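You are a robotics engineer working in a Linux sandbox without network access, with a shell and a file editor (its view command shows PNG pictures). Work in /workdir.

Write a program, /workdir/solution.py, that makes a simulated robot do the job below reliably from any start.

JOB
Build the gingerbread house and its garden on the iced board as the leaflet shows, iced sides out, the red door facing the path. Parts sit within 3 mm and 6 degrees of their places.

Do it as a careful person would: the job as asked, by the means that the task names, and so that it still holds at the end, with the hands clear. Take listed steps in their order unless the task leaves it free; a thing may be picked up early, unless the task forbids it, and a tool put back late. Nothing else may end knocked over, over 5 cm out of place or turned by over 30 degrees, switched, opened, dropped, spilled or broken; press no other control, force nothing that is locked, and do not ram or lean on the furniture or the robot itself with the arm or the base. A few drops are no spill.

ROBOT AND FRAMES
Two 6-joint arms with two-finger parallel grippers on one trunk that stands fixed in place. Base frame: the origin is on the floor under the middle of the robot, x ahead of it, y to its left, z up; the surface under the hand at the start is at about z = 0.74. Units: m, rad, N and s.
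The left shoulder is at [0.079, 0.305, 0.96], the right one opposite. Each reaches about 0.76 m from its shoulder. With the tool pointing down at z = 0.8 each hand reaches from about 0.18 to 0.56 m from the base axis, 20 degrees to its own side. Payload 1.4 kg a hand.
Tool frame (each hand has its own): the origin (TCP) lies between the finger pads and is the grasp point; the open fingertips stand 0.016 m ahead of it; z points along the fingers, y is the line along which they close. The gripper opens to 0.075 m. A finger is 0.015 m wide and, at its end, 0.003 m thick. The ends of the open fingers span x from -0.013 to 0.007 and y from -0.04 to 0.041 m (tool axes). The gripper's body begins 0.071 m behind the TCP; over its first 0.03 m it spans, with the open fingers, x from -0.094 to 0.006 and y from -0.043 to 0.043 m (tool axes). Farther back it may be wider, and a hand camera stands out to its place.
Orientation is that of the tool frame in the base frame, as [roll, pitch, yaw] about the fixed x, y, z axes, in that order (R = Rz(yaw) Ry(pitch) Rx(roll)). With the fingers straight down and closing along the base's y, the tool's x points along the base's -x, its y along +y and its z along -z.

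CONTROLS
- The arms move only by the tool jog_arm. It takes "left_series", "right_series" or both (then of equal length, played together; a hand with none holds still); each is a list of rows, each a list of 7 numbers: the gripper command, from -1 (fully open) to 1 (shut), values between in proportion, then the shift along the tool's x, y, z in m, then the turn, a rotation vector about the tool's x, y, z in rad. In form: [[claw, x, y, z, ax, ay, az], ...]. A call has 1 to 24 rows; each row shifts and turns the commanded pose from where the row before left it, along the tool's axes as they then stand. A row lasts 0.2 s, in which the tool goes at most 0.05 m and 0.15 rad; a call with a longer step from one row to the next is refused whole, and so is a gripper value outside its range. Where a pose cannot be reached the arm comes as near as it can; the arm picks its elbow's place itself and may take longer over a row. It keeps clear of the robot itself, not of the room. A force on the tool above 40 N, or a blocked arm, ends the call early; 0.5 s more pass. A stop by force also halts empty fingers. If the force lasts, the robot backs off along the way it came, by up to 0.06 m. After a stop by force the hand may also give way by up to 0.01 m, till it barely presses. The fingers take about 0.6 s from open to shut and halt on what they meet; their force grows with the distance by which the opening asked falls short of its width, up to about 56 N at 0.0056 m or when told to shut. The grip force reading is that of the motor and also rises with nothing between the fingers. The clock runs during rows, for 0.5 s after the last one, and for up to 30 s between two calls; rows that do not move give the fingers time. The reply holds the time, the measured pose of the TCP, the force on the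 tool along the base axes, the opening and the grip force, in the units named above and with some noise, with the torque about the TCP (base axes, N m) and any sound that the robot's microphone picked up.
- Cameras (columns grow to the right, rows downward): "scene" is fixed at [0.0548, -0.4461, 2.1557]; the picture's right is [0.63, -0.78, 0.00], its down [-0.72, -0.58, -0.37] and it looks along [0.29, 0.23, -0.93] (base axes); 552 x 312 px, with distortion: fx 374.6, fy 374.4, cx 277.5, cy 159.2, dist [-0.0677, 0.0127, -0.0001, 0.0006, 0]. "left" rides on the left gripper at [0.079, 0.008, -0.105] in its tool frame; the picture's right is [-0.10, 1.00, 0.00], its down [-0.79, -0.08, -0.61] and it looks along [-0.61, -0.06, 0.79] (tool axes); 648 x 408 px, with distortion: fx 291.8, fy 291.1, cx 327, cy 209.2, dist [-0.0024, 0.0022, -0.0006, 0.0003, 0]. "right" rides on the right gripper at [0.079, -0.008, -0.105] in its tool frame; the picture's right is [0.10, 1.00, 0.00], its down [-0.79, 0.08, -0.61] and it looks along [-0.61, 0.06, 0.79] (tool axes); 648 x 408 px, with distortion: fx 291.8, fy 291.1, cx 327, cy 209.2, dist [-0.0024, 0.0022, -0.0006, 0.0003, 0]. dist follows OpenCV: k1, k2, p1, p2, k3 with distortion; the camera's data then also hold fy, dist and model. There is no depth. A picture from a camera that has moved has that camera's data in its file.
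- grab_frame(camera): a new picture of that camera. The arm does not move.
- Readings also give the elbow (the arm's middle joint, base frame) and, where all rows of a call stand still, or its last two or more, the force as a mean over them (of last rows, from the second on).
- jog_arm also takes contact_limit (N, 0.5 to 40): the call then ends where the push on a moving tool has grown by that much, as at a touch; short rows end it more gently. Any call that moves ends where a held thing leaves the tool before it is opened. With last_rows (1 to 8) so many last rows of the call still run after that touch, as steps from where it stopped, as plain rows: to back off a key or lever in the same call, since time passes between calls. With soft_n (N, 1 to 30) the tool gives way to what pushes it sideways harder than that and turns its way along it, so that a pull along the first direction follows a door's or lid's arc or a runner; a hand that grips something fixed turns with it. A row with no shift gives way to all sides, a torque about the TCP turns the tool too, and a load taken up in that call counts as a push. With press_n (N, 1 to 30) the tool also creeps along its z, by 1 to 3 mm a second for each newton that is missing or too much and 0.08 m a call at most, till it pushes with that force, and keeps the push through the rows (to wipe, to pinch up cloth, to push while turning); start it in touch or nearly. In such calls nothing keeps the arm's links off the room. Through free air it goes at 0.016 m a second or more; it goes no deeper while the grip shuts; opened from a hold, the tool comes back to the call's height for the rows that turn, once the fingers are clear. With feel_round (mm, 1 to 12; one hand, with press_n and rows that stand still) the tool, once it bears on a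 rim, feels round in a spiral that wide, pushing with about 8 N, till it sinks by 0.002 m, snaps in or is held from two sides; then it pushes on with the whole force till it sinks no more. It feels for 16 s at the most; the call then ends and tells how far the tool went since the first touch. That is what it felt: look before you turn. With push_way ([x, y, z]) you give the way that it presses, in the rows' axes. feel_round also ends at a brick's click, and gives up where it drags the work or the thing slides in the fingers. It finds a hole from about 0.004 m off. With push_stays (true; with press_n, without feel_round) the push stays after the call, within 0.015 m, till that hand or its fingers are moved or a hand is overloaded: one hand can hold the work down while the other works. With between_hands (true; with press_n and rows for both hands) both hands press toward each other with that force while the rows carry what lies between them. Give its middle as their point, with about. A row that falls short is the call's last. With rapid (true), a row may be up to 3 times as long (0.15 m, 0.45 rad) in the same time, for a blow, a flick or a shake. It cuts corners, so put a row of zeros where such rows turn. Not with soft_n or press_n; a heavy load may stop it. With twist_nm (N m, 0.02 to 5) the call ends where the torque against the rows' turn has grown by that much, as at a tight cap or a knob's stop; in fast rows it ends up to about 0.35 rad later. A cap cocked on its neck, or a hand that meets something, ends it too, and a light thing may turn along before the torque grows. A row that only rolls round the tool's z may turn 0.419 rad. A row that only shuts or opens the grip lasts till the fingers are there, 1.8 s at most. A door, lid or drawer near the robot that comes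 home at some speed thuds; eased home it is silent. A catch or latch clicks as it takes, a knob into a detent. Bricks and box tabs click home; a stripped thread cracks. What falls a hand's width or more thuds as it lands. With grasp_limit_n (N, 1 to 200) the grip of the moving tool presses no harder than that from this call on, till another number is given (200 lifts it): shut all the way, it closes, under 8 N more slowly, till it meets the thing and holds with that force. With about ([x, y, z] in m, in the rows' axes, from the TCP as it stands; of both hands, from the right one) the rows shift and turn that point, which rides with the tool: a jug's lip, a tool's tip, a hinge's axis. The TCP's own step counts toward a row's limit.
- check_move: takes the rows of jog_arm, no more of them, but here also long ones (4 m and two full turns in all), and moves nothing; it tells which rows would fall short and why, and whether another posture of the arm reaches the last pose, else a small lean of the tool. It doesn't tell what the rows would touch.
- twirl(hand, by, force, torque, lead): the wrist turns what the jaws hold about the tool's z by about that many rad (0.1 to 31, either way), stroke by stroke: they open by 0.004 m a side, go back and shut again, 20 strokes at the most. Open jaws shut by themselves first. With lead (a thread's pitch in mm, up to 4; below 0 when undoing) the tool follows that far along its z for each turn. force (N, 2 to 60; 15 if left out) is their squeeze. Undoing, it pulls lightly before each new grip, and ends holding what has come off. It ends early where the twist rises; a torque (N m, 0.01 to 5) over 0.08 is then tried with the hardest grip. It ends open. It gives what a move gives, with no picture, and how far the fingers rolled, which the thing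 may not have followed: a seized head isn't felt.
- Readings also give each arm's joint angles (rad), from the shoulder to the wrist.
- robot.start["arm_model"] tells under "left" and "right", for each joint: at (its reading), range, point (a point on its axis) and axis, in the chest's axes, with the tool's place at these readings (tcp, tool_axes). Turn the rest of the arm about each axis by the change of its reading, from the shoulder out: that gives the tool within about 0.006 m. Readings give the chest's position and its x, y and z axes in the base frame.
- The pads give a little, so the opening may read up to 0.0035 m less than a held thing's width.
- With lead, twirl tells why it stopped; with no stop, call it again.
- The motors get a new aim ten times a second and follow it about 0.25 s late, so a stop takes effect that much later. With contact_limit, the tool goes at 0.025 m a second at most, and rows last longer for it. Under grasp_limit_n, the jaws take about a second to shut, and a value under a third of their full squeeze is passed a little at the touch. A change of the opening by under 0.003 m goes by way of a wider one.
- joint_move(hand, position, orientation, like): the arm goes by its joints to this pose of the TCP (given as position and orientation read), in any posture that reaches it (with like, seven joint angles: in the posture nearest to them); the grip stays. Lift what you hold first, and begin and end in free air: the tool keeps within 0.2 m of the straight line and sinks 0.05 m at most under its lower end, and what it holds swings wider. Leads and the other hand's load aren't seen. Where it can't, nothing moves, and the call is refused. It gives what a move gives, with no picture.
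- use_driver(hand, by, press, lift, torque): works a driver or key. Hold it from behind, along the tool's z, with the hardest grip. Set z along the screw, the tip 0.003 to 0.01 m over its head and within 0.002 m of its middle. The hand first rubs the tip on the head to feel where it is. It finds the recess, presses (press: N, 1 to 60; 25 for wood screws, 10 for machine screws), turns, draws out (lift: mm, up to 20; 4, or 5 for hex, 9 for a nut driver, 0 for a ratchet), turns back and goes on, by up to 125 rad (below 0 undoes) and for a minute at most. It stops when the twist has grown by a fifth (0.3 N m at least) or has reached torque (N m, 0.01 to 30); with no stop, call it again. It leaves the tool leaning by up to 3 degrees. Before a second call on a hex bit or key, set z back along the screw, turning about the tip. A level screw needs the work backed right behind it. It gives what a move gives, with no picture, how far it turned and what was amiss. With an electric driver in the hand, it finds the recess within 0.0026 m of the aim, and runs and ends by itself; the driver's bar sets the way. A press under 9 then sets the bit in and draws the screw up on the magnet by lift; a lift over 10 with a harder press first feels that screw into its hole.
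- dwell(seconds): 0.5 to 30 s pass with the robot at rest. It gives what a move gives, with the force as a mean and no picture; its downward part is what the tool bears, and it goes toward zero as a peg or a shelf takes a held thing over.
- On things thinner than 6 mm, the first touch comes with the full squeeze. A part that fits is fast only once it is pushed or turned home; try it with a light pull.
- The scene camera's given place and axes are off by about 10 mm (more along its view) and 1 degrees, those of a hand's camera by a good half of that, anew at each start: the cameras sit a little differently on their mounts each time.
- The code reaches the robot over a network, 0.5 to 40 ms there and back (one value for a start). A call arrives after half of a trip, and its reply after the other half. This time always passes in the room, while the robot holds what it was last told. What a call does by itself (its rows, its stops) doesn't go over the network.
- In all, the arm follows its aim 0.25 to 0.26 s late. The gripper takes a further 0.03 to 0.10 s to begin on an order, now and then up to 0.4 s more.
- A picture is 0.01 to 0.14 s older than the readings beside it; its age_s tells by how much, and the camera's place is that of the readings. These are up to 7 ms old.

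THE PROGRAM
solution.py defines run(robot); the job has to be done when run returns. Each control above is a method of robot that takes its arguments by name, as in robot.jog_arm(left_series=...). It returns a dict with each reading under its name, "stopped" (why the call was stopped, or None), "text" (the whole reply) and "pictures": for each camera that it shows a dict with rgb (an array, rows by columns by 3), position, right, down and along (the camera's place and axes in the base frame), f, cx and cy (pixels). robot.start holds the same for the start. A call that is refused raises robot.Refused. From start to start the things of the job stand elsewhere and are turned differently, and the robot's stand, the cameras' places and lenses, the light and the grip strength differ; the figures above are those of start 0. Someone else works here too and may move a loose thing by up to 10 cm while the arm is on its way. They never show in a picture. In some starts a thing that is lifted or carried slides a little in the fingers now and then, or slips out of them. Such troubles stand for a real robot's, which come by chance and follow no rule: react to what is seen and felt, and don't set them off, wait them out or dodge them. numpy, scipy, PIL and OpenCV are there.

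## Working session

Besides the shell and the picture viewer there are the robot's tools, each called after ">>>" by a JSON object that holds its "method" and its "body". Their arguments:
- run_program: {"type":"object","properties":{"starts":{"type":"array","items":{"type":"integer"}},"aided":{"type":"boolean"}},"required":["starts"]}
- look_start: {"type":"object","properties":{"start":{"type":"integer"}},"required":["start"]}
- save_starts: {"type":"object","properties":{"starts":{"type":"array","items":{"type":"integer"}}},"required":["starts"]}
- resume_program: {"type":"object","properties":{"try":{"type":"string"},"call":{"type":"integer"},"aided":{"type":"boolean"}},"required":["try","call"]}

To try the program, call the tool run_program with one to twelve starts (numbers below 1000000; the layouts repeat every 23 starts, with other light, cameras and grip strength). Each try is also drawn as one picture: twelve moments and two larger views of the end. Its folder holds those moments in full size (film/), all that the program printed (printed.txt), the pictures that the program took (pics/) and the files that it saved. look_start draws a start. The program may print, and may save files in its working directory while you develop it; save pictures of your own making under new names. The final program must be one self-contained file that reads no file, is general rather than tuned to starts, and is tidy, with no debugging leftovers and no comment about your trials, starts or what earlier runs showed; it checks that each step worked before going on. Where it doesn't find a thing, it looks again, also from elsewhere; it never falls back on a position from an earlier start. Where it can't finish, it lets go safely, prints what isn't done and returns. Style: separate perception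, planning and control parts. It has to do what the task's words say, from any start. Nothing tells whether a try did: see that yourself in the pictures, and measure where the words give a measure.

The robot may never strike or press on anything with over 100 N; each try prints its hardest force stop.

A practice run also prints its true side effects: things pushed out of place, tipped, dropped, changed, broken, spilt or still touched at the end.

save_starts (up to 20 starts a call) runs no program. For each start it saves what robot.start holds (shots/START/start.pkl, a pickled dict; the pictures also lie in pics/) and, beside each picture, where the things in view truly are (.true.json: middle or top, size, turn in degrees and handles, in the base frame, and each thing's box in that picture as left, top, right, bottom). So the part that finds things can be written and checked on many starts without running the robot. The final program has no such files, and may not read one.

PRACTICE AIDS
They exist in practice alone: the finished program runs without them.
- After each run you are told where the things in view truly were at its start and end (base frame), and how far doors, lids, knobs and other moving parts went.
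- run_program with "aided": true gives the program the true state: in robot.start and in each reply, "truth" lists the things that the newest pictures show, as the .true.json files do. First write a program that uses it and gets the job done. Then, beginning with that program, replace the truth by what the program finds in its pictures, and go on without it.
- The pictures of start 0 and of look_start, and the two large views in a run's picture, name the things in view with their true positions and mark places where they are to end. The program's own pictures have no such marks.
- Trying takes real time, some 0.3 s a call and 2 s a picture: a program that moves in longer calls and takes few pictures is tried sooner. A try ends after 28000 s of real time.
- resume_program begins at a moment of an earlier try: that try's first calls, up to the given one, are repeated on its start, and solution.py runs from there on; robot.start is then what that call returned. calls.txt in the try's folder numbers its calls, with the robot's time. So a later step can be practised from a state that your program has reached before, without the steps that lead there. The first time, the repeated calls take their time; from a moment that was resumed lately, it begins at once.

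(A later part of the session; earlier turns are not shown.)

```bash
cd /workdir; cat src/50_arm.py src/55_world.py
```

```text
# ============================================================================
# The arms: kinematics, and where they truly are for what they read
# ============================================================================

SIDES = {"left": 1, "right": -1}
JOINT_LOW = np.array([-2.58, -1.535, 0.035, -1.535, 0.035, -2.059])
JOINT_HIGH = np.array([3.019, 2.059, 3.054, 1.535, 3.106, 2.059])
UPPER_ARM, FOREARM, FOREARM_BEND = 0.264, np.hypot(0.245, 0.06), np.arctan2(0.06, 0.245)
FULL_OPENING = 0.075
PALM, FINGERS = palm_shape(), [finger_shape(1), finger_shape(-1)]
LINKS = [hidden_box((-35, -40, -35), (35, 40, 299)), hidden_box((-35, -35, 5), (275, 35, 95)),
         hidden_box((-31, -35, -40), (105, 35, 80))]


def link_frames(joints, side):
    """Frames of upper arm, forearm, wrist and tool, from the arm's foot."""
    q = np.moveaxis(np.asarray(joints, float), -1, 0)
    upper = turns(2, -side * q[0]) @ shift(x=0.02) @ turns(1, q[1])
    fore = upper @ shift(z=UPPER_ARM) @ turns(1, q[2] - np.pi / 2)
    wrist = fore @ shift(0.245, 0, 0.06) @ turns(1, q[3])
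    tool = (wrist @ shift(x=0.074) @ turns(2, side * (q[4] - np.pi / 2)) @ turns(0, -side * q[5])
            @ (shift(0.1663, 0, -0.044) @ turn(y=np.pi / 2)))
    return upper, fore, wrist, tool


def joint_angles(tools, side):
    """Inverse of link_frames; beyond reach the elbow comes out straight."""
    x, z = tools[..., :3, 0], tools[..., :3, 2]
    wrist = tools[..., :3, 3] - 0.1663 * z - 0.044 * x
    swing = np.arctan2(wrist[..., 1], wrist[..., 0])
    cos, sin = np.cos(swing), np.sin(swing)
    x, z = ((cos * v[..., 0] + sin * v[..., 1], cos * v[..., 1] - sin * v[..., 0], v[..., 2])
            for v in (x, z))
    pitch, yaw = np.arctan2(-z[2], z[0]), np.arcsin(np.clip(z[1], -1, 1))
    cos, sin = np.cos(pitch), np.sin(pitch)
    out = np.hypot(wrist[..., 0], wrist[..., 1]) - 0.02 - 0.074 * cos
    up = wrist[..., 2] + 0.074 * sin
    bend = np.arccos(np.clip((out ** 2 + up ** 2 - UPPER_ARM ** 2 - FOREARM ** 2)
                             / (2 * UPPER_ARM * FOREARM), -1, 1))
    shoulder = np.arctan2(out, up) - np.arctan2(FOREARM * np.sin(bend),
                                                UPPER_ARM + FOREARM * np.cos(bend))
    elbow = bend + FOREARM_BEND
    roll = np.arctan2(x[1] * np.cos(yaw) - (cos * x[0] - sin * x[2]) * np.sin(yaw),
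                      -sin * x[0] - cos * x[2])
    return np.stack([-side * swing, shoulder, elbow, pitch - shoulder - elbow + np.pi / 2,
                     np.pi / 2 + side * yaw, -side * roll], axis=-1)


def margin(joints):
    """How far the joints are from their limits and from singular postures, in rad."""
    limits = np.minimum(joints - JOINT_LOW, JOINT_HIGH - joints).min(axis=-1)
    straight = 0.7 * (joints[..., 2] - FOREARM_BEND - 0.25)
    return np.minimum(np.minimum(limits, straight), 1.3 - np.abs(joints[..., 4] - np.pi / 2))


def finger_frames(opening):
    return [shifts(np.multiply.outer(0.5113 * opening, (0, side, 0))) for side in (1, -1)]


def hand_boxes(tools, opening):
    fingers = zip(FINGERS, finger_frames(opening))
    return Boxes.join([PALM.boxes.at(tools)] + [f.boxes.at(tools @ at_) for f, at_ in fingers])


def read_tool(reading, name):
    rotation = Rotation.from_euler("xyz", reading[name + "_orientation"]).as_matrix()
    return frame(reading[name + "_position"], rotation)


def read_camera(picture):
    axes = np.array([picture["right"], picture["down"], picture["along"]], float).T
    return frame(picture["position"], orthonormal(axes))


class Flaws:
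    """An arm's errors: the place of its foot, its joints' zeros and their backlash."""

    SIGMA = np.r_[[0.006] * 3, [0.02] * 3, 0.01, 0.025, 0.03, 0.04, 0.04, 0.04, [0.002] * 6]

    def __init__(self):
        self.values = np.r_[np.zeros(12), 0.002, np.zeros(5)]

    def move(self, step):
        self.values = self.values + step


class Arm:
    """One arm's readings, and the estimate of its true tool and camera."""

    BACKLASH = 0.003

    def __init__(self, name, start, belief):
        self.name, self.side, self.belief = name, SIDES[name], belief
        self.foot = shift(0.06, 0.3 * self.side, 0.96)
        read = read_tool(start, name)
        self.mount = inverse(read) @ read_camera(start["pictures"][name])
        self.joints = self.read_joints(read)
        self.slack_side = np.zeros(6)
        self.flaws = Flaws()
        self.tool = Body(name + " hand", PALM, local=read)
        self.camera = Body(name + " camera", parent=self.tool, local=self.mount)
        self.fingers = [Body(name + " finger", shape, self.tool) for shape in FINGERS]
        self.links = [Body(name + " link", shape) for shape in LINKS]
        self.sight = View(start["pictures"][name], self.camera, [])
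        self.held = None
        belief.doubt(self.flaws, Flaws.SIGMA)
        belief.doubt(self.camera, (0.003, 0.003, 0.005, 0.007, 0.007, 0.007))
        belief.doubt(self.tool, np.zeros(6))
        self.follow(read, memory=0.0)
        self.take_reading(start)

    def read_joints(self, read):
        return joint_angles(inverse(self.foot) @ read, self.side)

    def read_pose(self, joints):
        return self.foot @ link_frames(joints, self.side)[-1]

    def frames(self, joints, flaws=None):
        """True frames of the links at these joint readings."""
        flaws = self.flaws.values if flaws is None else flaws
        foot = self.foot @ nudge(flaws[:6])
        true = joints + flaws[6:12] - flaws[12:] * self.slack_side
        return [foot @ link for link in link_frames(true, self.side)]

    def solve(self, tools):
        """Joint readings at which the tool is truly at these poses."""
        flaws = self.flaws.values
        true = joint_angles(inverse(self.foot @ nudge(flaws[:6])) @ tools, self.side)
        beyond = true[..., 2:3] <= FOREARM_BEND
        return np.where(beyond, true, true - flaws[6:12] + flaws[12:] * self.slack_side)

    def sensitivity(self):
        """The modelled tool pose, and how it changes with each flaw."""
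        pose = self.frames(self.joints)[-1]
        others = [self.frames(self.joints, self.flaws.values + 1e-5 * e)[-1] for e in np.eye(18)]
        return pose, np.array([offset(pose, other) for other in others]).T / 1e-5

    def follow(self, read, memory=None):
        """Carry the estimate of the true tool over to a new reading."""
        joints = self.read_joints(read)
        change = joints - self.joints
        if memory is None:
            if np.abs(change).max() < 1e-5:
                return
            memory = np.exp(-np.abs(change).max() / 0.3)
        old_pose, old = self.sensitivity()
        self.joints = joints
        self.slack_side = np.clip(self.slack_side + change / self.BACKLASH, -1, 1)
        pose, new = self.sensitivity()
        self.tool.local = pose @ nudge(memory * offset(old_pose, self.tool.local))
        by_joint = new[:, 6:12] * np.minimum(0.5 * np.abs(change), 0.0012)
        noise = by_joint @ by_joint.T + np.diag(
            (1 - memory ** 2) * np.repeat((0.001, 0.003), 3) ** 2 + np.repeat((1e-4, 4e-4), 3) ** 2)
        self.belief.predict(self.tool, [self.flaws, self.tool],
                            np.c_[new - memory * old, memory * np.eye(6)], noise)

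    def take_reading(self, reading):
        self.follow(read_tool(reading, self.name))
        self.opening = reading[self.name + "_grip_width"]
        self.squeeze = reading[self.name + "_finger_force"]
        for finger, local in zip(self.fingers, finger_frames(self.opening)):
            finger.local = local

    def take_picture(self, picture):
        self.follow(read_camera(picture) @ inverse(self.mount))

    def bodies(self):
        for link, pose in zip(self.links, self.frames(self.joints)):
            link.local = pose
        return [self.tool] + self.fingers + self.links

    @contextlib.contextmanager
    def supposed(self, joints):
        """For a while, the arm counts as standing at these joint readings."""
        before = self.joints, self.tool.local
        self.joints, self.tool.local = joints, self.frames(joints)[-1]
        try:
            yield
        finally:
            self.joints, self.tool.local = before

    def boxes(self, joints=None, opening=None, load=True):
        """The room that the arm and its load take at these joint readings."""
        *links, tools = self.frames(self.joints if joints is None else joints)
        parts = [link.boxes.at(pose) for link, pose in zip(LINKS, links)]
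        parts.append(hand_boxes(tools, self.opening if opening is None else opening))
        if load and self.held:
            parts.append(self.held.shape.boxes.at(tools @ self.held.local))
        return Boxes.join(parts)


# ============================================================================
# The world: what is believed to be where, and how pictures correct it
# ============================================================================

FACING = turn(z=-90 * DEG)
FURNITURE = Boxes(np.array([shift(0.6, 0, TABLE_Z - 0.2), shift(0.0, 0, 0.775), shift(0, 0, 1.3)]),
                  np.array([(0.7, 1.2, 0.2), (0.15, 0.42, 0.11), (0.06, 0.06, 0.5)]))
ON_TABLE = np.array([0.05, 0.05, 0.0007, 0.002, 0.002, 0.12])
SEATED = np.array([0.0007, 0.0004, 0.0006, 0.012, 0.006, 0.008])


class World:
    def __init__(self, start):
        self.belief = Belief()
        self.arms = [Arm(name, start, self.belief) for name in SIDES]
        self.overhead = Body("scene camera", local=read_camera(start["pictures"]["scene"]))
        self.belief.doubt(self.overhead, (0.008, 0.008, 0.015, 0.015, 0.015, 0.015))
        self.board = Body("board", board_shape(), local=shift(0.5, 0, BOARD_Z) @ FACING)
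        self.leaflet = Body("leaflet", leaflet_shape(),
                            local=shift(0.7, 0, TABLE_Z) @ FACING @ turn(x=-27 * DEG))
        self.racks = [Body(name, rack_shape(half), local=shift(0.5, 0, RACK_Z) @ FACING)
                      for name, half in zip(RACKS, (145, 120))]
        self.pieces = [Body(kind, SHAPES[kind], rack, seat)
                       for rack in self.racks for kind, seat in RACKS[rack.name]]
        self.places = leaflet_steps()
        self.unknown = [self.board, self.leaflet] + self.racks
        for piece in self.pieces:
            self.belief.doubt(piece, SEATED)

    def other(self, arm):
        return self.arms[arm is self.arms[0]]

    def on(self, support):
        """A thing and the pieces that it carries."""
        return [support] + [piece for piece in self.pieces if piece.parent is support]

    def things(self):
        return [body for body in [self.board, self.leaflet] + self.racks + self.pieces
                if not any(body.rides_on(missing) for missing in self.unknown)]

    def bodies(self):
        return self.things() + [body for arm in self.arms for body in arm.bodies()]

    def obstacles(self, without=()):
        """All that stands on the table."""
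        held = [arm.held for arm in self.arms]
        return Boxes.join([FURNITURE] + [body.shape.boxes.at(body.pose) for body in self.things()
                                         if body not in held and body not in without])


class Eyes:
    """Takes pictures and fits the world to them."""

    def __init__(self, robot, world):
        self.robot, self.world, self.belief = robot, world, world.belief

    def view(self, arm=None):
        name = arm.name if arm else "scene"
        picture = self.robot.grab_frame(camera=name)["pictures"][name]
        if arm:
            arm.take_picture(picture)
        return View(picture, arm.camera if arm else self.world.overhead, self.world.bodies())

    def match(self, views, wanted, judged, stages, share=0.5, edges=25):
        """Fit the wanted bodies; adopt the result if the judged ones agree with the views."""
        fit = Fit(self.belief, [view.but(bodies=self.world.bodies()) for view in views], wanted, stages)
        count, found = fit.agreement(judged)
        if count >= edges and found >= share:
            fit.accept()
            return True
        return False

    def calibrate(self, arm, view):
        """Where the hand's camera sits, from the fingers that it sees."""
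        return self.match([view], arm.fingers, arm.fingers, NORMAL)

    def find(self, view, body, share=0.45):
        """Search the table for the board, the leaflet or a rack."""
        world, home = self.world, body.local
        if body not in world.unknown:
            world.unknown.append(body)
        members = world.on(body)
        body.local = frame(home[:3, 3], rot((0, 0, -np.pi / 2 - heading(home))) @ home[:3, :3])
        ground = Ground(view.but(bodies=world.bodies()), 0.005)
        radius = 0.36 if body is world.leaflet else 0.22
        world.unknown.remove(body)
        for likeness, pose in ground.candidates(body, members, radius, np.arange(-60, 61, 7.5) * DEG):
            body.local = pose
            self.belief.doubt(body, (0.05, 0.05, 0.02, 0.05, 0.1, 0.1) if body is world.leaflet else ON_TABLE)
            if likeness > 0.4 and self.match([view], members, members, ROUGH, share, 80):
                return True
        body.local = home
        world.unknown.append(body)
        return False
```

```bash
cd /workdir; cat src/60_plan.py src/62_paths.py src/70_motion.py src/80_task.py
```

```text
# ============================================================================
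# Planning: grasps, handovers, paths and points of view
# ============================================================================

STAND_OFF = 0.045     # a grasp is approached from this far back along the fingers
SPARE = 0.014         # by this much the fingers open wider than what they take
LEEWAY = 0.007        # and by this much when they let go
LIFT = 0.025          # a piece is drawn this far out of its rack
HOVER = 0.006         # the gap over its place at which a piece is lined up


class Grasps:
    """Tool poses in a piece's frame, with the widths gripped and a cost for each."""

    def __init__(self, poses, widths, costs):
        self.poses, self.widths, self.costs = map(np.asarray, (poses, widths, costs))
        self.openings = np.minimum(self.widths + SPARE, FULL_OPENING)

    def __getitem__(self, index):
        return Grasps(self.poses[index], self.widths[index], self.costs[index])

    def __len__(self):
        return len(self.costs)

    def plus(self, costs):
        return Grasps(self.poses, self.widths, self.costs + costs)

    def best(self, count):
        """The cheapest ones, thinned out so that they differ."""
        rank, chosen = self.costs.copy(), []
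        marks = np.c_[self.poses[:, :3, 3] / 0.02, self.poses[:, :3, 2] / 0.4, self.poses[:, :3, 1]]
        while len(chosen) < count and np.isfinite(rank).any():
            chosen.append(rank.argmin())
            rank += np.exp(-np.sum((marks - marks[chosen[-1]]) ** 2, axis=1))
            rank[chosen[-1]] = np.inf
        return self[np.array(chosen, int)]


def both_ways(tip, closing, along, width, cost):
    """The two tool poses that put the fingertips at a point, given in millimetres."""
    return [(frame((tip - 16 * along) * MM, np.c_[np.cross(y, along), y, along]), width * MM, cost)
            for y in (closing, -closing)]


def pinches(shape):
    """Grasps on a biscuit's two faces, from every side."""
    mask = np.zeros((500, 500), np.uint8)
    cv2.fillPoly(mask, [np.rint(loop + 250).astype(np.int32) for loop in shape.loops], 1)
    z, x = np.argwhere(mask).mean(axis=0) - 250
    middle, grasps = np.array([x, 0, z]), []

    def inside(points):
        return mask[tuple(np.rint(points[..., [2, 0]].T + 250).astype(int))]

    for angle, aside in itertools.product(np.arange(0, 360, 15) * DEG, range(-63, 64, 7)):
        along = np.array([np.sin(angle), 0, -np.cos(angle)])
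        side = np.cross((0, 1, 0), along)
        line = middle + aside * side + np.outer(np.arange(-90, 90), along)
        hits = inside(line)
        for depth in (9.5, 15, 22, 30) if hits.any() else ():
            tip = line[hits.argmax()] + depth * along
            pad = tip + np.array([a * side - b * along for a in range(-6, 7, 2) for b in range(1, 20, 2)])
            cover = inside(pad).mean()
            if cover > 0.35 and inside(tip - 2 * along):
                cost = 5 * (1 - cover) ** 2 + (norm(tip - 8 * along - middle) / 60) ** 2
                grasps += both_ways(tip, np.array([0.0, 1, 0]), along, THICK, cost)
    return grasps


def clasps(centre, closing, width, cost, depths=(3, 10)):
    """Grasps across a piece at one spot, from all round the line of closing."""
    closing = np.array(closing, float) / norm(closing)
    first = np.cross(closing, (0, 1, 0) if abs(closing[1]) < 0.99 else (1, 0, 0))
    grasps = []
    for angle, depth in itertools.product(np.arange(0, 360, 15) * DEG, depths):
        along = rot(angle * closing) @ first / norm(first)
        grasps += both_ways(centre + depth * along, closing, along, width, cost + 2.5 / depth)
    return grasps


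def grasp_set(kind):
    shape, level, upright = SHAPES[kind], (1, 0, 0), (0, 0, 1)
    grasps = pinches(shape) if shape.loops else []
    if "gable" in kind:
        grasps += clasps((0, 0, 90.5), level, 67, 1.5) + clasps((0, 0, -5.5), level, 50, 2.5)
    elif kind == "wall":
        for x in (-20, 0, 20):
            grasps += clasps((x, 0, 29), upright, 58, 2)
    elif kind == "fence":
        grasps += clasps((0, 0, 14), level, 60, 1.2)
    elif "tree" in kind:
        grasps += clasps((0, 0, -5.5), level, 16, 2)
        grasps += clasps(*(((0, 0, 29.5), level, 40) if "tall" in kind else ((0, 0, 21.8), level, 31.6)), 2.5)
    elif kind == "cane":
        for z, angle in itertools.product((12, 26, 40), np.arange(0, 180, 22.5) * DEG):
            grasps += clasps((0, 0, z), (np.sin(angle), np.cos(angle), 0), 7.7, 0.5, (9,))
        grasps += clasps((6, 0, 58), (0, 1, 0), 7.7, 0, (12,))
    elif kind == "stick":
        for x, angle in itertools.product((-40, -20, 0, 20, 40), np.arange(0, 180, 15) * DEG):
            grasps += clasps((x, 0, 0), (0, np.cos(angle), np.sin(angle)), 10.8, (x / 45) ** 2, (4,))
    grasps = Grasps(*zip(*grasps))
    return grasps[hand_boxes(grasps.poses, grasps.openings).gap(shape.boxes) > 0.0015]


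def penalty(value, least, ample):
    """A cost that is small for an ample value, and grows without bound towards the least."""
    return np.where(value > least, ((ample - least) / np.maximum(value - least, 1e-9)) ** 1.5 / 4, np.inf)


def posture_cost(arm, tools):
    return penalty(margin(arm.solve(tools)), 0.0, 0.2)


def station_cost(arm, piece, grasps, spare, rise, obstacles):
    """The cost of taking or leaving a piece at a pose, by each grasp."""
    tools = piece @ grasps.poses
    stops = np.stack([tools, tools @ shift(z=-STAND_OFF), shifts(rise) @ tools])
    costs = posture_cost(arm, stops).max(axis=0)
    able = np.flatnonzero(costs < 20)
    costs[costs >= 20] = np.inf
    if len(able):
        openings = np.minimum(grasps.widths[able] + spare, FULL_OPENING)
        gaps = arm.boxes(arm.solve(stops[:, able]), openings, load=False).gap(obstacles, 0.015)
        costs[able] += penalty(gaps.min(axis=0), 0.0, 0.006)
    return costs


def meeting_cost(first, second):
    """For each pair of grasps, the cost of two hands holding one piece by them."""
    costs = np.empty((len(first), len(second)))
    for i, (pose, opening) in enumerate(zip(first.poses, first.openings)):
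        back = np.array([np.eye(4), shift(z=0.025)])[:, None]
        others = back @ inverse(pose) @ second.poses @ inverse(back)
        gaps = hand_boxes(others, second.openings).gap(hand_boxes(np.eye(4), opening), 0.025)
        costs[i] = penalty(gaps.min(axis=0), 0.003, 0.016)
    return costs


class Route:
    """How a piece gets to its place: the hands in turn, each with its grasp."""

    def __init__(self, piece, cost, holds):
        self.piece, self.cost, self.holds = piece, cost, holds


class Planner:
    HANDOVER = 4.0

    def __init__(self, world):
        self.world = world
        self.grasps = {kind: grasp_set(kind) for kind in SHAPES}
        self.turnings = np.tile(np.eye(4), (700, 1, 1))
        self.turnings[:, :3, :3] = Rotation.random(700, random_state=1).as_matrix()

    def takes(self, arm, piece):
        """The piece's grasps, with the cost of taking it from where it is."""
        grasps = self.grasps[piece.name]
        return grasps.plus(station_cost(arm, piece.pose, grasps, SPARE, (0, 0, LIFT),
                                        self.world.obstacles([piece])))

    def leaves(self, arm, place, grasps):
        """For each grasp, the cost of putting a piece in its place, and the pose it then has."""
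        board, obstacles = self.world.board.pose, self.world.obstacles()
        rise = board[:3, :3] @ place.way * (place.depth + HOVER)
        poses = place.poses()
        costs = np.array([station_cost(arm, board @ pose, grasps, LEEWAY, rise, obstacles) for pose in poses])
        return costs.min(axis=0), poses[costs.argmin(axis=0)]

    def meeting_poses(self, piece, middle):
        """Poses of the piece in the free air before the board."""
        centre = piece.shape.centres.mean(axis=0)
        return shifts(middle) @ self.turnings @ shifts(-centre)

    def handover_costs(self, piece, giver, given, taken):
        """For each pair of grasps, the cost of passing the piece from one to the other."""
        poses = self.meeting_poses(piece, (0.36, 0, 0.93))[:, None]
        giving = posture_cost(giver, poses @ given.poses).astype(np.float32)
        taking = posture_cost(self.world.other(giver), poses @ taken.poses).astype(np.float32)
        postures = np.array([(column[:, None] + taking).min(axis=0) for column in giving.T])
        return self.HANDOVER + postures + meeting_cost(given, taken)

    def route(self, piece, place, starts):
        """The cheapest route from any of the first holds, given as arms with their grasps."""
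        grasps = self.grasps[piece.name]
        routes = [Route(piece, np.inf, [])]
        for arm, first in starts:
            first = first[np.isfinite(first.costs)]
            if len(first):
                costs = first.costs + self.leaves(arm, place, first)[0]
                routes.append(Route(piece, costs.min(), [(arm, first[costs.argmin()])]))
        if min(route.cost for route in routes) > self.HANDOVER + 3:
            lasts = {arm: grasps.plus(self.leaves(arm, place, grasps)[0]).best(60) for arm in self.world.arms}
            for count in (1, 2):
                if min(route.cost for route in routes) > count * (self.HANDOVER + 2) + 1:
                    routes += [self.relay(piece, arm, [first.best(60)] + [grasps.best(120)] * (count - 1)
                                          + [lasts[self.world.other(arm) if count == 1 else arm]])
                               for arm, first in starts]
        return min(routes, key=lambda route: route.cost)

    def relay(self, piece, arm, stages):
        """The cheapest chain of grasps, one from each stage, with the hands taking turns."""
        if not all(map(len, stages)):
            return Route(piece, np.inf, [])
        costs, chains = stages[0].costs, [[(arm, grasp)] for grasp in stages[0]]
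        for given, taken in zip(stages, stages[1:]):
            totals = costs[:, None] + self.handover_costs(piece, arm, given, taken) + taken.costs
            arm, costs = self.world.other(arm), totals.min(axis=0)
            chains = [chains[i] + [(arm, grasp)] for i, grasp in zip(totals.argmin(axis=0), taken)]
        return Route(piece, costs.min(), chains[costs.argmin()])


class Stuck(Exception):
    """A step did not work out."""


REST = np.array([-0.25, -0.3, 1.5, 1.45, np.pi / 2, -0.25])


def detours(arm, joints):
    """Postures near the given one, from which the hand has more room."""
    tool = arm.frames(joints)[-1]
    inward = (arm.foot - tool)[:3, 3] * (1, 1, 0)
    up, back, inward = np.array([0, 0, 1.0]), -tool[:3, 2], inward / norm(inward)
    steps = [0.04 * up, 0.04 * back, 0.09 * up, 0.09 * back, 0.06 * up + 0.03 * inward,
             0.13 * up + 0.07 * inward, 0.06 * up + 0.1 * inward, 0.07 * (up + back)]
    postures = arm.solve(shifts(np.array(steps)) @ tool)
    return list(postures[margin(postures) > -0.05])


def joint_line(a, b, step):
    return np.linspace(a, b, int(np.abs(b - a).max() / step) + 2)


def find_path(world, arm, goal):
    """Postures to pass on the way to the goal, well clear of everything; or None."""
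    obstacles = Boxes.join([world.obstacles(), world.other(arm).boxes()])
    ends = np.array([arm.joints, goal])
    end_gaps = arm.boxes(ends).gap(obstacles)
    end_points = arm.frames(ends)[-1][:, :3, 3]
    postures = [arm.joints, goal, REST] + detours(arm, arm.joints) + detours(arm, goal)
    postures += [(a + b) / 2 for a, b in ((arm.joints, REST), (goal, REST))]
    postures.append(np.r_[goal[0], REST[1:5], goal[5]])
    postures.append(np.r_[arm.joints[0], REST[1:5], goal[5]])

    def is_clear(a, b, room):
        line = joint_line(a, b, 0.03)
        travelled = np.linalg.norm(arm.frames(line)[-1][:, None, :3, 3] - end_points, axis=2)
        needed = np.minimum((end_gaps - 0.3 * np.abs(end_gaps) + 4 * room * travelled).min(axis=1), room)
        return np.all(arm.boxes(line).gap(obstacles) >= needed)

    for room in (0.025, 0.01):
        queue, reached = [(0.0, [0])], set()
        while queue:
            length, trail = heapq.heappop(queue)
            here = trail[-1]
            if here in reached or here and not is_clear(postures[trail[-2]], postures[here], room):
                continue
            if here == 1:
                return [postures[i] for i in trail[1:]]
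            reached.add(here)
            so_far = length - np.abs(goal - postures[here]).max() if here else 0.0
            for i, posture in enumerate(postures):
                ahead = np.abs(posture - postures[here]).max() + np.abs(goal - posture).max()
                heapq.heappush(queue, (so_far + ahead + 0.05, trail + [i]))
    return None


def looking_at(arm, point, distances=(0.17, 0.23)):
    """Tool poses from which the hand's camera sees a point past the fingers."""
    azimuth, height, distance, below, roll = (grid.ravel() for grid in np.meshgrid(
        np.arange(0, 360, 15) * DEG, np.array([12, 24, 36, 50, 65]) * DEG, distances,
        np.array([4, 16]) * DEG, np.array([-50, -25, 0, 25, 50]) * DEG))
    level = frame(rotation=[[0, 0, 1], [1, 0, 0], [0, 1, 0]])
    cameras = (shifts(point) @ turns(2, azimuth) @ turns(1, height) @ level
               @ shifts(np.outer(distance, (0, 0, -1))) @ turns(2, roll) @ turns(0, -below))
    return cameras @ inverse(arm.camera.local)


def sharpness(world, arm, piece, reference):
    """What the arm's picture would tell of the piece's pose relative to the reference bodies."""
    edges = Edges(arm.sight.but(bodies=world.bodies()), [piece] + reference, 2)
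    spreads = [np.linalg.inv(4 * edges.information(bodies, piece.pose) + np.diag(np.repeat(sigma, 3) ** -2.0))
               for bodies, sigma in (([piece], (0.01, 0.1)), (reference, (0.002, 0.005)))]
    return np.linalg.inv(spreads[0] + spreads[1] * bool(reference))


def viewpoint(world, arm, piece, reference, spots, keep_out, known=0.0, avoid=()):
    """The posture from which the arm best sees where the given spots of a piece are."""
    postures = np.r_[arm.joints[None], arm.solve(looking_at(arm, apply(piece.pose, spots.mean(axis=0))))]
    postures = postures[margin(postures) > 0.1]
    gaps = np.minimum(arm.boxes(postures).gap(world.obstacles()), arm.boxes(postures).gap(keep_out) - 0.01)
    postures = postures[gaps > 0.02]
    eyes = (arm.frames(postures)[-1] @ arm.camera.local)[:, :3, 3]
    rank = 0.1 * np.abs(postures - arm.joints).max(axis=1) + 0.1 / margin(postures)
    rank[np.all(postures == arm.joints, axis=1)] = 0
    for eye in avoid:
        rank += 5 * (np.linalg.norm(eyes - eye, axis=1) < 0.07)
    levers = np.vstack([np.c_[np.eye(3), np.cross(np.eye(3), spot).T] for spot in spots])
    choices = []
    for _ in range(min(30, len(postures))):
        index = rank.argmin()
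        with arm.supposed(postures[index]):
            spread_ = np.linalg.inv(known + sharpness(world, arm, piece, reference))
        blur = np.sqrt(np.trace(levers @ spread_ @ levers.T) / len(spots))
        choices.append((blur * (1 + 0.25 * rank[index]), index))
        rank += 2 * np.exp(-np.sum((eyes - eyes[index]) ** 2, axis=1) / 0.04 ** 2)
    return [postures[index] for _, index in sorted(choices)]


# ============================================================================
# Control: moving soft arms with friction in their joints
# ============================================================================

FRICTION = np.array([0.0055, 0.016, 0.009, 0.009, 0.008, 0.008])  # lag of each joint, rad
GRIP_FORCE = 30.0


class Drive:
    """Moves one arm. Joints lag their command by their friction, which it makes up for."""

    def __init__(self, robot, world, arm):
        self.robot, self.world, self.arm = robot, world, arm
        self.command = arm.read_pose(arm.joints)
        self.grip = 1 - 2 * min(arm.opening / FULL_OPENING, 1)
        self.droop = np.zeros(6)

    def send(self, postures, still=1, **options):
        """Command the postures, one a row, and then stand still for some rows."""
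        poses = []
        for pose in self.arm.read_pose(np.array(postures)) if len(postures) else ():
            last = poses[-1] if poses else self.command
            step = offset(last, pose)
            poses += list(between(last, pose, int(max(norm(step[:3]) / 0.045, norm(step[3:]) / 0.14)) + 1))
        poses += [poses[-1] if poses else self.command] * still
        for first in range(0, len(poses), 24):
            rows = []
            for pose in poses[first:first + 24]:
                rows.append([float(self.grip)] + offset(self.command, pose).tolist())
                self.command = pose
            reply = self.robot.jog_arm(**{self.arm.name + "_series": rows}, **options)
            for arm in self.world.arms:
                arm.take_reading(reply)
            if reply["stopped"]:
                self.command = self.arm.read_pose(self.arm.joints)
                return False
        return True

    def lag(self):
        return self.arm.read_joints(self.command) - self.arm.joints - self.droop

    def learn(self, change):
        """After a free move, what lag is not friction is droop."""
        moved = np.abs(change) > 0.012
        self.droop += 0.4 * moved * (self.lag() - FRICTION * np.sign(change))

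    def travel(self, path):
        """Go through postures in the free air, and come gently to rest at the last."""
        line = np.concatenate([joint_line(a, b, 0.09)[1:] for a, b in zip([self.arm.joints] + path, path)])
        change = path[-1] - ([self.arm.joints] + path)[-2]
        last = line[-2] if len(line) > 1 else self.arm.joints
        line = np.r_[line[:-1], last + np.outer((0.6, 0.9, 1.0), line[-1] - last)]
        if not self.send(line + self.droop + FRICTION * np.clip(change / 0.003, -1, 1)):
            raise Stuck("the %s arm was stopped on its way" % self.arm.name)
        self.learn(change)

    def glide(self, goal, pace=0.012, free=True):
        """Move the true tool straight to a pose nearby, by the pace in each row."""
        arm = self.arm
        step = offset(arm.tool.pose, goal)
        poses = between(arm.tool.pose, goal, int(max(norm(step[:3]), 0.2 * norm(step[3:])) / pace) + 1)
        changes = arm.solve(poses) - arm.solve(arm.tool.pose)
        ways = np.clip(np.diff(changes, axis=0, prepend=0) * len(poses) / 0.0015, -1, 1)
        backlash = arm.flaws.values[12:] * np.abs(ways) * (np.sign(ways) - arm.slack_side)
        line = arm.joints + self.droop + changes + backlash + FRICTION * ways
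        before = arm.joints
        done = self.send(np.r_[[arm.joints + self.droop + 0.8 * FRICTION * ways[0]], line])
        if free and done:
            self.learn(arm.joints - before)
        return done

    def settle(self, goal, spots, tolerance, tries=4):
        """Glide until the given spots, fixed to the tool, are where the goal puts them."""
        for _ in range(tries):
            if misfit(self.arm.tool.pose, goal, spots) < tolerance:
                break
            self.glide(goal)

    def open(self, width):
        self.grip = float(np.clip(1 - 2 * width / FULL_OPENING, -1, 1))
        self.send([], still=3)

    def close(self):
        self.grip = 1.0
        self.send([], still=2, grasp_limit_n=GRIP_FORCE)


def misfit(pose, goal, spots):
    return np.linalg.norm(apply(pose, spots) - apply(goal, spots), axis=-1).max()


# ============================================================================
# The task
# ============================================================================

PADS = np.array([(0, 0, 0.012), (0.007, 0, -0.02), (-0.03, 0, -0.02)])
IN_HAND = np.array([0.002, 0.001, 0.002, 0.03, 0.03, 0.03])


class Builder:
    def __init__(self, robot):
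        self.start = robot.start
        self.world = World(robot.start)
        self.eyes = Eyes(robot, self.world)
        self.planner = Planner(self.world)
        self.drives = {arm: Drive(robot, self.world, arm) for arm in self.world.arms}

    # Getting about

    def go(self, arm, posture):
        """Take the arm to a posture; the other one makes way if it must."""
        world, other = self.world, self.world.other(arm)
        in_the_way = arm.boxes(posture).gap(other.boxes()) < 0.02 and not other.held
        path = None if in_the_way else find_path(world, arm, posture)
        if path is None and np.abs(other.joints - REST).max() > 0.1:
            aside = find_path(world, other, REST)
            if aside is not None:
                self.drives[other].travel(aside)
            path = find_path(world, arm, posture)
        if path is None:
            raise Stuck("no free way for the %s arm" % arm.name)
        self.drives[arm].travel(path)

    def survey(self):
        """Find the board, the racks and the leaflet, and learn how the arms err."""
        world, eyes = self.world, self.eyes
        overhead = View(self.start["pictures"]["scene"], world.overhead, [])
        for body in [world.board] + world.racks + [world.leaflet]:
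            eyes.find(overhead, body)
        for arm in world.arms:
            eyes.calibrate(arm, arm.sight)
        for arm, rack in zip(world.arms[::-1], world.racks[::-1]):
            for body, high in ((world.board, 0.33), (rack, 0.3)):
                spot = body.pose[:3, 3] if body not in world.unknown else (
                    0.5, 0.3 * arm.side * (body is rack), TABLE_Z)
                tools = looking_at(arm, spot, (high,))
                postures = arm.solve(tools)
                merit = np.minimum(margin(postures), 0.4) - 0.3 * np.abs(postures - REST).sum(axis=1)
                self.go(arm, postures[np.argmax(merit - 9 * (tools[:, 2, 3] < 0.92))])
                view = eyes.view(arm)
                members = world.on(body)
                if body in world.unknown or not eyes.match([view], members, members, ROUGH):
                    eyes.find(view, body)
            self.go(arm, REST)
```

```bash
cd /workdir; cat dev/build.py dev/hooks.py dev/x1.py dev/lib.py dev/layouts.py; ls runs; ls tmp | head -80
```

```text
"""build.py EXPERIMENT [TRY CALL] : writes solution.py with hooks; build.py final"""
import sys,glob,pickle,zlib,base64
s=''.join(open(f).read() for f in sorted(glob.glob('/workdir/src/*.py')))
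if sys.argv[1]!='final':
    s+=open('/workdir/dev/hooks.py').read()+open('/workdir/dev/'+sys.argv[1]+'.py').read()
    if len(sys.argv)>2:
        L=pickle.loads(zlib.decompress(open('/workdir/runs/%s/log.pkl'%sys.argv[2],'rb').read()));c=int(sys.argv[3])
        s+='\nCALL0=%d\nSTATE=%r\n'%(c,base64.b64encode(zlib.compress(pickle.dumps(L['states'][c]))).decode())
compile(s,'solution.py','exec');open('/workdir/solution.py','w').write(s);print(len(s.split('\n')),'lines')

# ---- development hooks (not part of the final program) ----
import pickle,time,zlib,base64,traceback
np.set_printoptions(precision=2,suppress=True,linewidth=190)
class Spy:
    def __init__(s,robot):
        s.robot=robot;s.start=robot.start;s.Refused=robot.Refused;s.n=0;s.log=[];s.truth=robot.start.get('truth');s.pics=0;s.t=0
    def __getattr__(s,name):
        f=getattr(s.robot,name)
        def call(**kw):
            s.n+=1;r=f(**kw)
            if r.get('truth'): s.truth=r['truth']
            s.t=r.get('time',s.t)
            k={a:b for a,b in r.items() if a!='pictures'}
            k['pictures']={c:{a:b for a,b in p.items() if a!='rgb'} for c,p in (r.get('pictures') or {}).items()}
            for c,p in (r.get('pictures') or {}).items(): p['call']=s.n+CALL0;p['cam']=c;s.pics+=1
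            s.log.append((name,kw,k))
            if r.get('stopped'): print('  !! call',s.n+CALL0,'STOPPED',r['stopped'])
            for line in r.get('text','').split('\n'):
                if any(w in line.lower() for w in ('sound','heard','thud','click','crack','short','reach','clear')) and name!='check_move': print('  !! call',s.n+CALL0,line[:300])
            return r
        return call
CALL0=0;SPY=None;B=None;FITS=[];STATES={}
def all_bodies(W): return [W.overhead,W.board,W.leaflet]+W.racks+W.pieces+[b for a in W.arms for b in [a.tool,a.camera]+a.fingers]
def get_state(B):
    W=B.world;L=all_bodies(W);T=L+[a.flaws for a in W.arms];ix=lambda b:None if b is None else T.index(b)
    plain=lambda o:{k:copy.deepcopy(v) for k,v in vars(o).items() if isinstance(v,(np.ndarray,float,int,bool,np.floating))}
    return dict(bodies=[(b.local.copy(),ix(b.parent)) for b in L],unknown=[ix(b) for b in W.unknown],slots=[(ix(t),r) for t,r in W.belief.slots.items()],cov=W.belief.covariance.copy(),
      arms=[(plain(a),a.flaws.values.copy(),ix(a.held),plain(B.drives[a])) for a in W.arms],places=[ix(p.piece) for p in W.places])
def set_state(B,S):
    W=B.world;L=all_bodies(W);T=L+[a.flaws for a in W.arms];at_=lambda i:None if i is None else T[i]
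    for b,(l,p) in zip(L,S['bodies']): b.local=l.copy();b.parent=at_(p)
    W.unknown=[T[i] for i in S['unknown']];W.belief.slots={T[i]:r for i,r in S['slots']};W.belief.covariance=S['cov'].copy()
    for a,(p,f,h,d) in zip(W.arms,S['arms']): vars(a).update(copy.deepcopy(p));a.flaws.values=f.copy();a.held=at_(h);vars(B.drives[a]).update(copy.deepcopy(d))
    for p,i in zip(W.places,S['places']): p.piece=at_(i)
def mark(tag=''):
    STATES[SPY.n+CALL0]=get_state(B);print('== call %d t=%.0f real=%.0f %s'%(SPY.n+CALL0,SPY.t,time.time()-T0,tag),flush=True)
_V=View.__init__
def _vi(s,picture,camera,bodies): _V(s,picture,camera,bodies);s.call=(picture.get('call',0),camera.name.split()[0])
View.__init__=_vi
_F=Fit.__init__;STAGE={ROUGH:'R',NORMAL:'N',FINE:'F'}
def _fi(s,belief,views,wanted,stages=NORMAL):
    L=all_bodies(B.world) if B else None
    if B: FITS.append(dict(state=get_state(B),views=[v.call for v in views],wanted=[L.index(b) for b in wanted],stages=stages))
    _F(s,belief,views,wanted,stages)
    if not B: return
    ag=['%s %d/%.2f'%(b.name,*s.agreement([b])) for b in wanted if s.agreement([b])[0]>10]
    mv=['%s %.1f/%.0f'%(b.name,norm(p[:3])*1e3,norm(p[3:])*1e3) for b,p in zip(s.free,s.step.reshape(-1,6)) if norm(p[:3])>7e-4 or norm(p[3:])>0.012]
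    print('   fit%d %s %s: %s | %s'%(len(FITS)-1,STAGE.get(stages,'?'),' '.join('%d%s'%(c,n[0]) for c,n in FITS[-1]['views']),', '.join(ag),', '.join(mv)))
Fit.__init__=_fi
_G=Drive.glide
def _gl(s,goal,*a,**k):
    e0=goal[:3,3]-s.arm.tool.pose[:3,3];q0=s.arm.joints;want=s.arm.solve(goal)-s.arm.solve(s.arm.tool.pose)
    r=_G(s,goal,*a,**k);e=s.arm.tool.pose[:3,3]-goal[:3,3]
    if VERBOSE: print('   glide%d %s by %s left %s rot %.0f | dq %s miss %s'%(SPY.n+CALL0,s.arm.name[0],np.round(e0*1e3,1),np.round(e*1e3,1),norm(offset(goal,s.arm.tool.pose)[3:])*1e3,np.round(want*1e3).astype(int),np.round((s.arm.joints-q0-want)*1e3).astype(int)))
    return r
Drive.glide=_gl
VERBOSE=True;STATE=None
def desc(a,g):
    P=g.poses;return '%s(w%.0f at %.0f,%.0f z%s y%s c%.1f)'%(a.name[0],g.widths*1e3,P[0,3]*1e3,P[2,3]*1e3,np.round(P[:3,2],1).tolist(),np.round(P[:3,1],1).tolist(),g.costs)
def run(robot):
    global SPY,B,T0
    T0=time.time();SPY=Spy(robot);B=Builder(SPY)
    if STATE: set_state(B,pickle.loads(zlib.decompress(base64.b64decode(STATE))))
    try: main(B)
    except Exception: print(traceback.format_exc())
    mark('end; pictures %d'%SPY.pics)
    for a in B.world.arms: print(a.name,'flaws',np.round(a.flaws.values*1e3,1),'droop',np.round(B.drives[a].droop*1e3,1))
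    for f in FITS: f['state']['cov']=f['state']['cov'][np.triu_indices(len(f['state']['cov']))]
    open('log.pkl','wb').write(zlib.compress(pickle.dumps(dict(log=SPY.log,fits=FITS,states=STATES,call0=CALL0))))
def pick(B,arm,piece,grasp):
    W=B.world;D=B.drives[arm];members=W.on(piece.parent)
    D.grip=float(1-2*grasp.openings/FULL_OPENING);arm.opening=float(grasp.openings)
    B.go(arm,arm.solve(piece.pose@grasp.poses@shift(z=-STAND_OFF)))
    W.belief.loosen(piece.parent,(0.002,0.002,0,0,0,0.01))
    B.eyes.match([B.eyes.view(arm)],members,members,NORMAL)
    D.settle(piece.pose@grasp.poses@shift(z=-STAND_OFF),PADS,0.0015,2)
    D.glide(piece.pose@grasp.poses)
    B.eyes.match([B.eyes.view(arm)],members,members,FINE)
    D.settle(piece.pose@grasp.poses,PADS,0.001)
    print('  grasp offset',offset(grasp.poses,inverse(piece.pose)@arm.tool.pose)*1e3)
    D.close();print('  closed',arm.opening,arm.squeeze)
    D.send([],still=3);print('  closed',arm.opening,arm.squeeze)
    piece.attach(arm.tool);arm.held=piece;W.belief.doubt(piece,IN_HAND)
    D.glide(shift(z=LIFT)@arm.tool.pose,0.006,False);print('  lifted',arm.opening,arm.squeeze)
    B.eyes.match([B.eyes.view(arm)],[piece],[piece],NORMAL)
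    print('  grasp offset',offset(grasp.poses,inverse(piece.pose)@arm.tool.pose)*1e3)
def main(B):
    W=B.world;B.survey();mark('surveyed')
    for b in [W.board]+W.racks: print(b.name,b.pose[:3,3]*1e3,heading(b.pose)/DEG)
    pl=W.places[1];p=W.pieces[0]
    R=B.planner.route(p,pl,[(a,B.planner.takes(a,p)) for a in W.arms]);print(R.cost,[desc(*h) for h in R.holds])
    arm,g=R.holds[0];pick(B,arm,p,g);mark('picked')
    hover=W.board.pose@shifts(pl.way*(pl.depth+HOVER))@pl.pose
    B.go(arm,arm.solve(hover@inverse(p.local)))
    o=W.other(arm);spots=np.array([(-.025,0,-.011),(.025,0,-.011),(0,0,0.03)])
    t=time.time();V=viewpoint(W,o,p,W.on(W.board),spots,arm.boxes(),sharpness(W,arm,p,W.on(W.board)));print('viewpoint',time.time()-t)
    B.go(o,V[0]);mark('hover')
    for k in range(3):
        B.eyes.match([B.eyes.view(a) for a in W.arms],W.on(W.board)+[p],[p],NORMAL if k==0 else FINE)
        hover=W.board.pose@shifts(pl.way*(pl.depth+HOVER))@pl.pose
        print('  piece off',offset(hover,p.pose)*1e3)
        B.drives[arm].settle(hover@inverse(p.local),apply(p.local,spots),0.0004)
    B.eyes.match([B.eyes.view(a) for a in W.arms],W.on(W.board)+[p],[p],FINE);print('  piece off',offset(hover,p.pose)*1e3)
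    mark('aligned')
import glob as _g,pickle,json,time,sys
for _f in sorted(_g.glob('/workdir/src/*.py')): exec(compile(open(_f).read(),_f,'exec'))
np.set_printoptions(precision=3,suppress=True,linewidth=170)
sys.path.insert(0,'/workdir/tmp')
from mont import mont
def overlay(e,s=2):
    v=e.view;I=cv2.resize(np.clip(v.photo,0,255).astype(np.uint8)[:,:,::-1],None,fx=s,fy=s,interpolation=cv2.INTER_CUBIC)
    for p,o in zip(e.pixels,e.found() if len(e.pixels) else []):
        q=(p+.5)*s*e.shrink-.5
        cv2.circle(I,(int(q[0]*8),int(q[1]*8)),int(3*s),(0,255,0) if o else (255,0,255),-1,cv2.LINE_AA,3)
    return np.ascontiguousarray(I[::-1,::-1]) if v.size[0]>600 else I
def synth(v,learn=True):
    I=np.clip(Drawing(v,1).paint(v.photo,learn),0,255).astype(np.uint8)[:,:,::-1]
    return np.ascontiguousarray(I[::-1,::-1] if v.size[0]>600 else I)
def start_of(n): return pickle.load(open(f'/workdir/shots/{n}/start.pkl','rb'))
def truth_of(n):
    T={}
    for f in _g.glob(f'/workdir/shots/{n}/pics/*.true.json'):
        for t in json.load(open(f))['things']:
            for k,m in (('iced house board','board'),('wall panel rack','panel rack'),('garden piece rack','garden rack')):
                if t['name']==k: T[m]=(t['centre'][0],t['centre'][1],t['yaw'])
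    return T
BOARDS={}
def true_world(n):
    st=start_of(n);W=World(st);T=truth_of(n);F=pickle.load(open('/workdir/tmp/found_all.pkl','rb'))[n]
    for r in W.racks: x,y,a=T[r.name];r.local=shift(x,y,RACK_Z)@turn(z=a*DEG)
    err=np.mean([F[r.name][:2,3]-r.local[:2,3] for r in W.racks if r.name in F],axis=0)
    if 'board' in T: b=T['board'][:2]
    else:
        b=F['board'][:2,3]-err if 'board' in F else np.array([0.555,-0.05])
        b=(0.505+round((b[0]-0.505)/0.05)*0.05,round(b[1]/0.05)*0.05)
    W.board.local=shift(*b,BOARD_Z)@FACING
    W.unknown=[]
    if 'leaflet' in F: W.leaflet.local=shift(*(-err),0)@F['leaflet']
    else: W.unknown=[W.leaflet]
    return W
002_start1
004_start2
005_start2
006_start2
007_start2
007_start25
a.png
b.png
bb.py
c.png
fix.pkl
found.pkl
found_all.pkl
k1.py
k2.py
k3.py
k4.py
k5.py
k6.py
k7.py
lp.pkl
mont.py
rp.pkl
t.py
t10.py
t2.py
t3.py
t4.py
t5.py
t6.py
t7.py
t8.py
t9.py
```

View /workdir/start0/pics/000_scene.png

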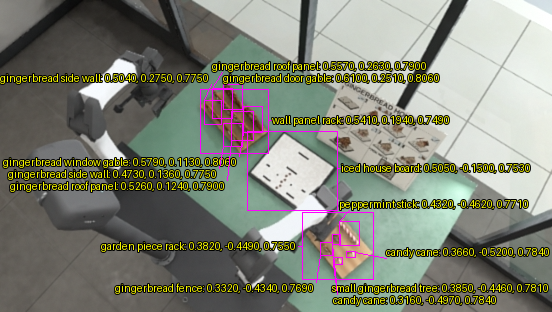

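>>> {"method": "run_program", "body": {"starts": [2], "aided": true}}

```text
start 2: the program ran to its end; ended at 75 s after 46 calls; force stops 0; side effects: gb front broken; bit~0/2 is still touched; bit~0/5 is still touched; picture: runs/008_start2/film.png
truly, at the start (base frame, m): gingerbread door gable middle [0.514, 0.335, 0.806], turned -79.0 degrees; gingerbread window gable middle [0.542, 0.195, 0.806], turned -79.0 degrees; gingerbread side wall middle [0.408, 0.313, 0.775], turned -79.0 degrees; gingerbread side wall middle [0.436, 0.174, 0.775], turned -79.0 degrees; gingerbread roof panel middle [0.461, 0.324, 0.79], turned -79.0 degrees; gingerbread roof panel middle [0.489, 0.185, 0.79], turned -79.0 degrees; peppermint stick middle [0.53, -0.442, 0.771], turned -8.0 degrees; tall gingerbread tree middle [0.49, -0.358, 0.791], turned -98.0 degrees; small gingerbread tree middle [0.481, -0.432, 0.781], turned -98.0 degrees; gingerbread fence middle [0.437, -0.349, 0.769], turned -98.0 degrees; gingerbread fence middle [0.427, -0.427, 0.769], turned -98.0 degrees; candy cane middle [0.418, -0.491, 0.784], turned -98.0 degrees; candy cane middle [0.47, -0.508, 0.784], turned -98.0 degrees; wall panel rack middle [0.475, 0.254, 0.749], turned -79.0 degrees; garden piece rack middle [0.478, -0.435, 0.755], turned -98.0 degrees
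truly, at the end (base frame, m): gingerbread door gable middle [-7.75, -0.25, -59.952], turned -79.0 degrees; gingerbread window gable middle [0.54, 0.197, 0.806], turned -77.0 degrees; gingerbread side wall middle [0.403, 0.311, 0.775], turned -77.0 degrees; gingerbread side wall middle [0.435, 0.173, 0.775], turned -77.0 degrees; gingerbread roof panel middle [0.456, 0.322, 0.79], turned -77.0 degrees; gingerbread roof panel middle [0.488, 0.185, 0.79], turned -77.0 degrees; peppermint stick middle [0.53, -0.442, 0.771], turned -8.0 degrees; tall gingerbread tree middle [0.49, -0.358, 0.791], turned -98.0 degrees; small gingerbread tree middle [0.481, -0.432, 0.781], turned -98.0 degrees; gingerbread fence middle [0.437, -0.349, 0.769], turned -98.0 degrees; gingerbread fence middle [0.427, -0.427, 0.769], turned -98.0 degrees; candy cane middle [0.418, -0.491, 0.784], turned -98.0 degrees; candy cane middle [0.47, -0.508, 0.784], turned -98.0 degrees; iced house board middle [0.505, -0.1, 0.753], turned -90.0 degrees; wall panel rack middle [0.472, 0.254, 0.749], turned -77.0 degrees; garden piece rack middle [0.478, -0.435, 0.755], turned -98.0 degrees
287/0.54 | door gable 0.8/5
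  grasp offset [-0.01  0.18 -0.21  3.59 -3.71 -0.22]
== call 23 t=47 real=50 picked
viewpoint 0.6213510036468506
== call 26 t=59 real=63 hover
   fit13 N 27l 28r: board 1672/0.81, door gable 780/0.07 | right hand 3.0/3, board 1.5/1
  piece off [-2.   -0.89 -4.22 -9.5   7.3   7.33]
   glide29 l by [ 0.4 -1.5  4.1] left [ 0.6 -0.1 -1.5] rot 4 | dq [ 1 -6 -1 -1 -4 -6] miss [ -1   2   6 -10  -1   0]
   glide30 l by [-0.6  0.1  1.5] left [-0.1  0.6 -0.7] rot 4 | dq [ 1 -1 -6 10  2  0] miss [-1  3 -3  7 -1 -1]
   glide31 l by [ 0.1 -0.6  0.7] left [ 0.   0.7 -2.7] rot 2 | dq [ 1 -3  4 -5  1  1] miss [-1  3  4 -5  0 -1]
   glide32 l by [-0.  -0.7  2.7] left [0.6 0.4 1.4] rot 4 | dq [ 1 -3 -5  4  0  1] miss [ -1   4 -15  16   1  -1]
   fit14 F 33l 34r: board 1659/0.79, door gable 773/0.07 | left hand 0.9/7, right hand 2.4/3, board 1.3/1
  piece off [-0.17  1.8   1.54  1.32  2.61  2.24]
   glide35 l by [-1.7  0.  -1.6] left [ 0.8 -0.5  1. ] rot 4 | dq [  1  -7  20 -14  -3   0] miss [-1  3 -8  2 -1 -1]
   glide36 l by [-0.8  0.5 -1. ] left [1.5 0.2 0.8] rot 5 | dq [ 1 -3  8 -3  3  1] miss [-1  3 -9  4  2 -1]
   glide37 l by [-1.5 -0.2 -0.8] left [-0.7 -0.4 -1.2] rot 8 | dq [ 1 -3  9 -4 -4  1] miss [-2  2  2 -3 -6 -1]
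   glide38 l by [0.7 0.4 1.2] left [ 1.   1.  -1.9] rot 7 | dq [ 1 -2 -2  3  8  1] miss [ 0  2  2 -3  4  2]
   fit15 F 39l 40r: board 1674/0.81, door gable 765/0.08 | left hand 0.7/6, right hand 2.5/2, board 1.6/0
  piece off [-1.09  2.08 -1.61  3.19  4.91  6.6 ]
   glide41 l by [-1.7 -0.8  1.5] left [-0.4  0.6 -1.7] rot 4 | dq [ 1 -4  2  3 -8 -3] miss [-1  3  0  3  0 -4]
   glide42 l by [ 0.4 -0.6  1.7] left [ 1.6 -0.  -2.2] rot 6 | dq [ 1 -3  0 -2  2  4] miss [  0   3   5 -15   2   2]
   glide43 l by [-1.6  0.   2.2] left [ 0.3  0.  -2.2] rot 4 | dq [ 1 -3 -5 13 -3 -2] miss [-2  2  7 -8 -1 -4]
   glide44 l by [-0.3 -0.   2.2] left [-0.1  0.1  0.5] rot 4 | dq [ 1 -2 -7  9  2  4] miss [-4  3 -8  8 -2  0]
   fit16 F 45l 46r: board 1673/0.82, door gable 742/0.12 | right hand 2.6/3, board 1.3/0
  piece off [-0.12  0.9   0.31 -0.94  1.36  2.25]
== call 46 t=75 real=88 aligned
== call 46 t=75 real=88 end; pictures 15
left flaws [  0.2  -1.6  -1.    3.4 -22.   -0.9   0.1  15.    9.4 -24.1  11.3  80.8   3.1  -0.3  -0.2   0.6  -1.   -0. ] droop [-1.8  2.  11.8 -9.  -2.9 -1.1]
right flaws [  0.8   3.3  -3.3  -3.8 -19.8   6.7   1.7   1.6   8.7 -21.9  46.4  40.    2.8  -0.    0.    0.1   1.   -0.1] droop [ 1.7 -1.2 -2.   1.2  4.7  0.5]
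```

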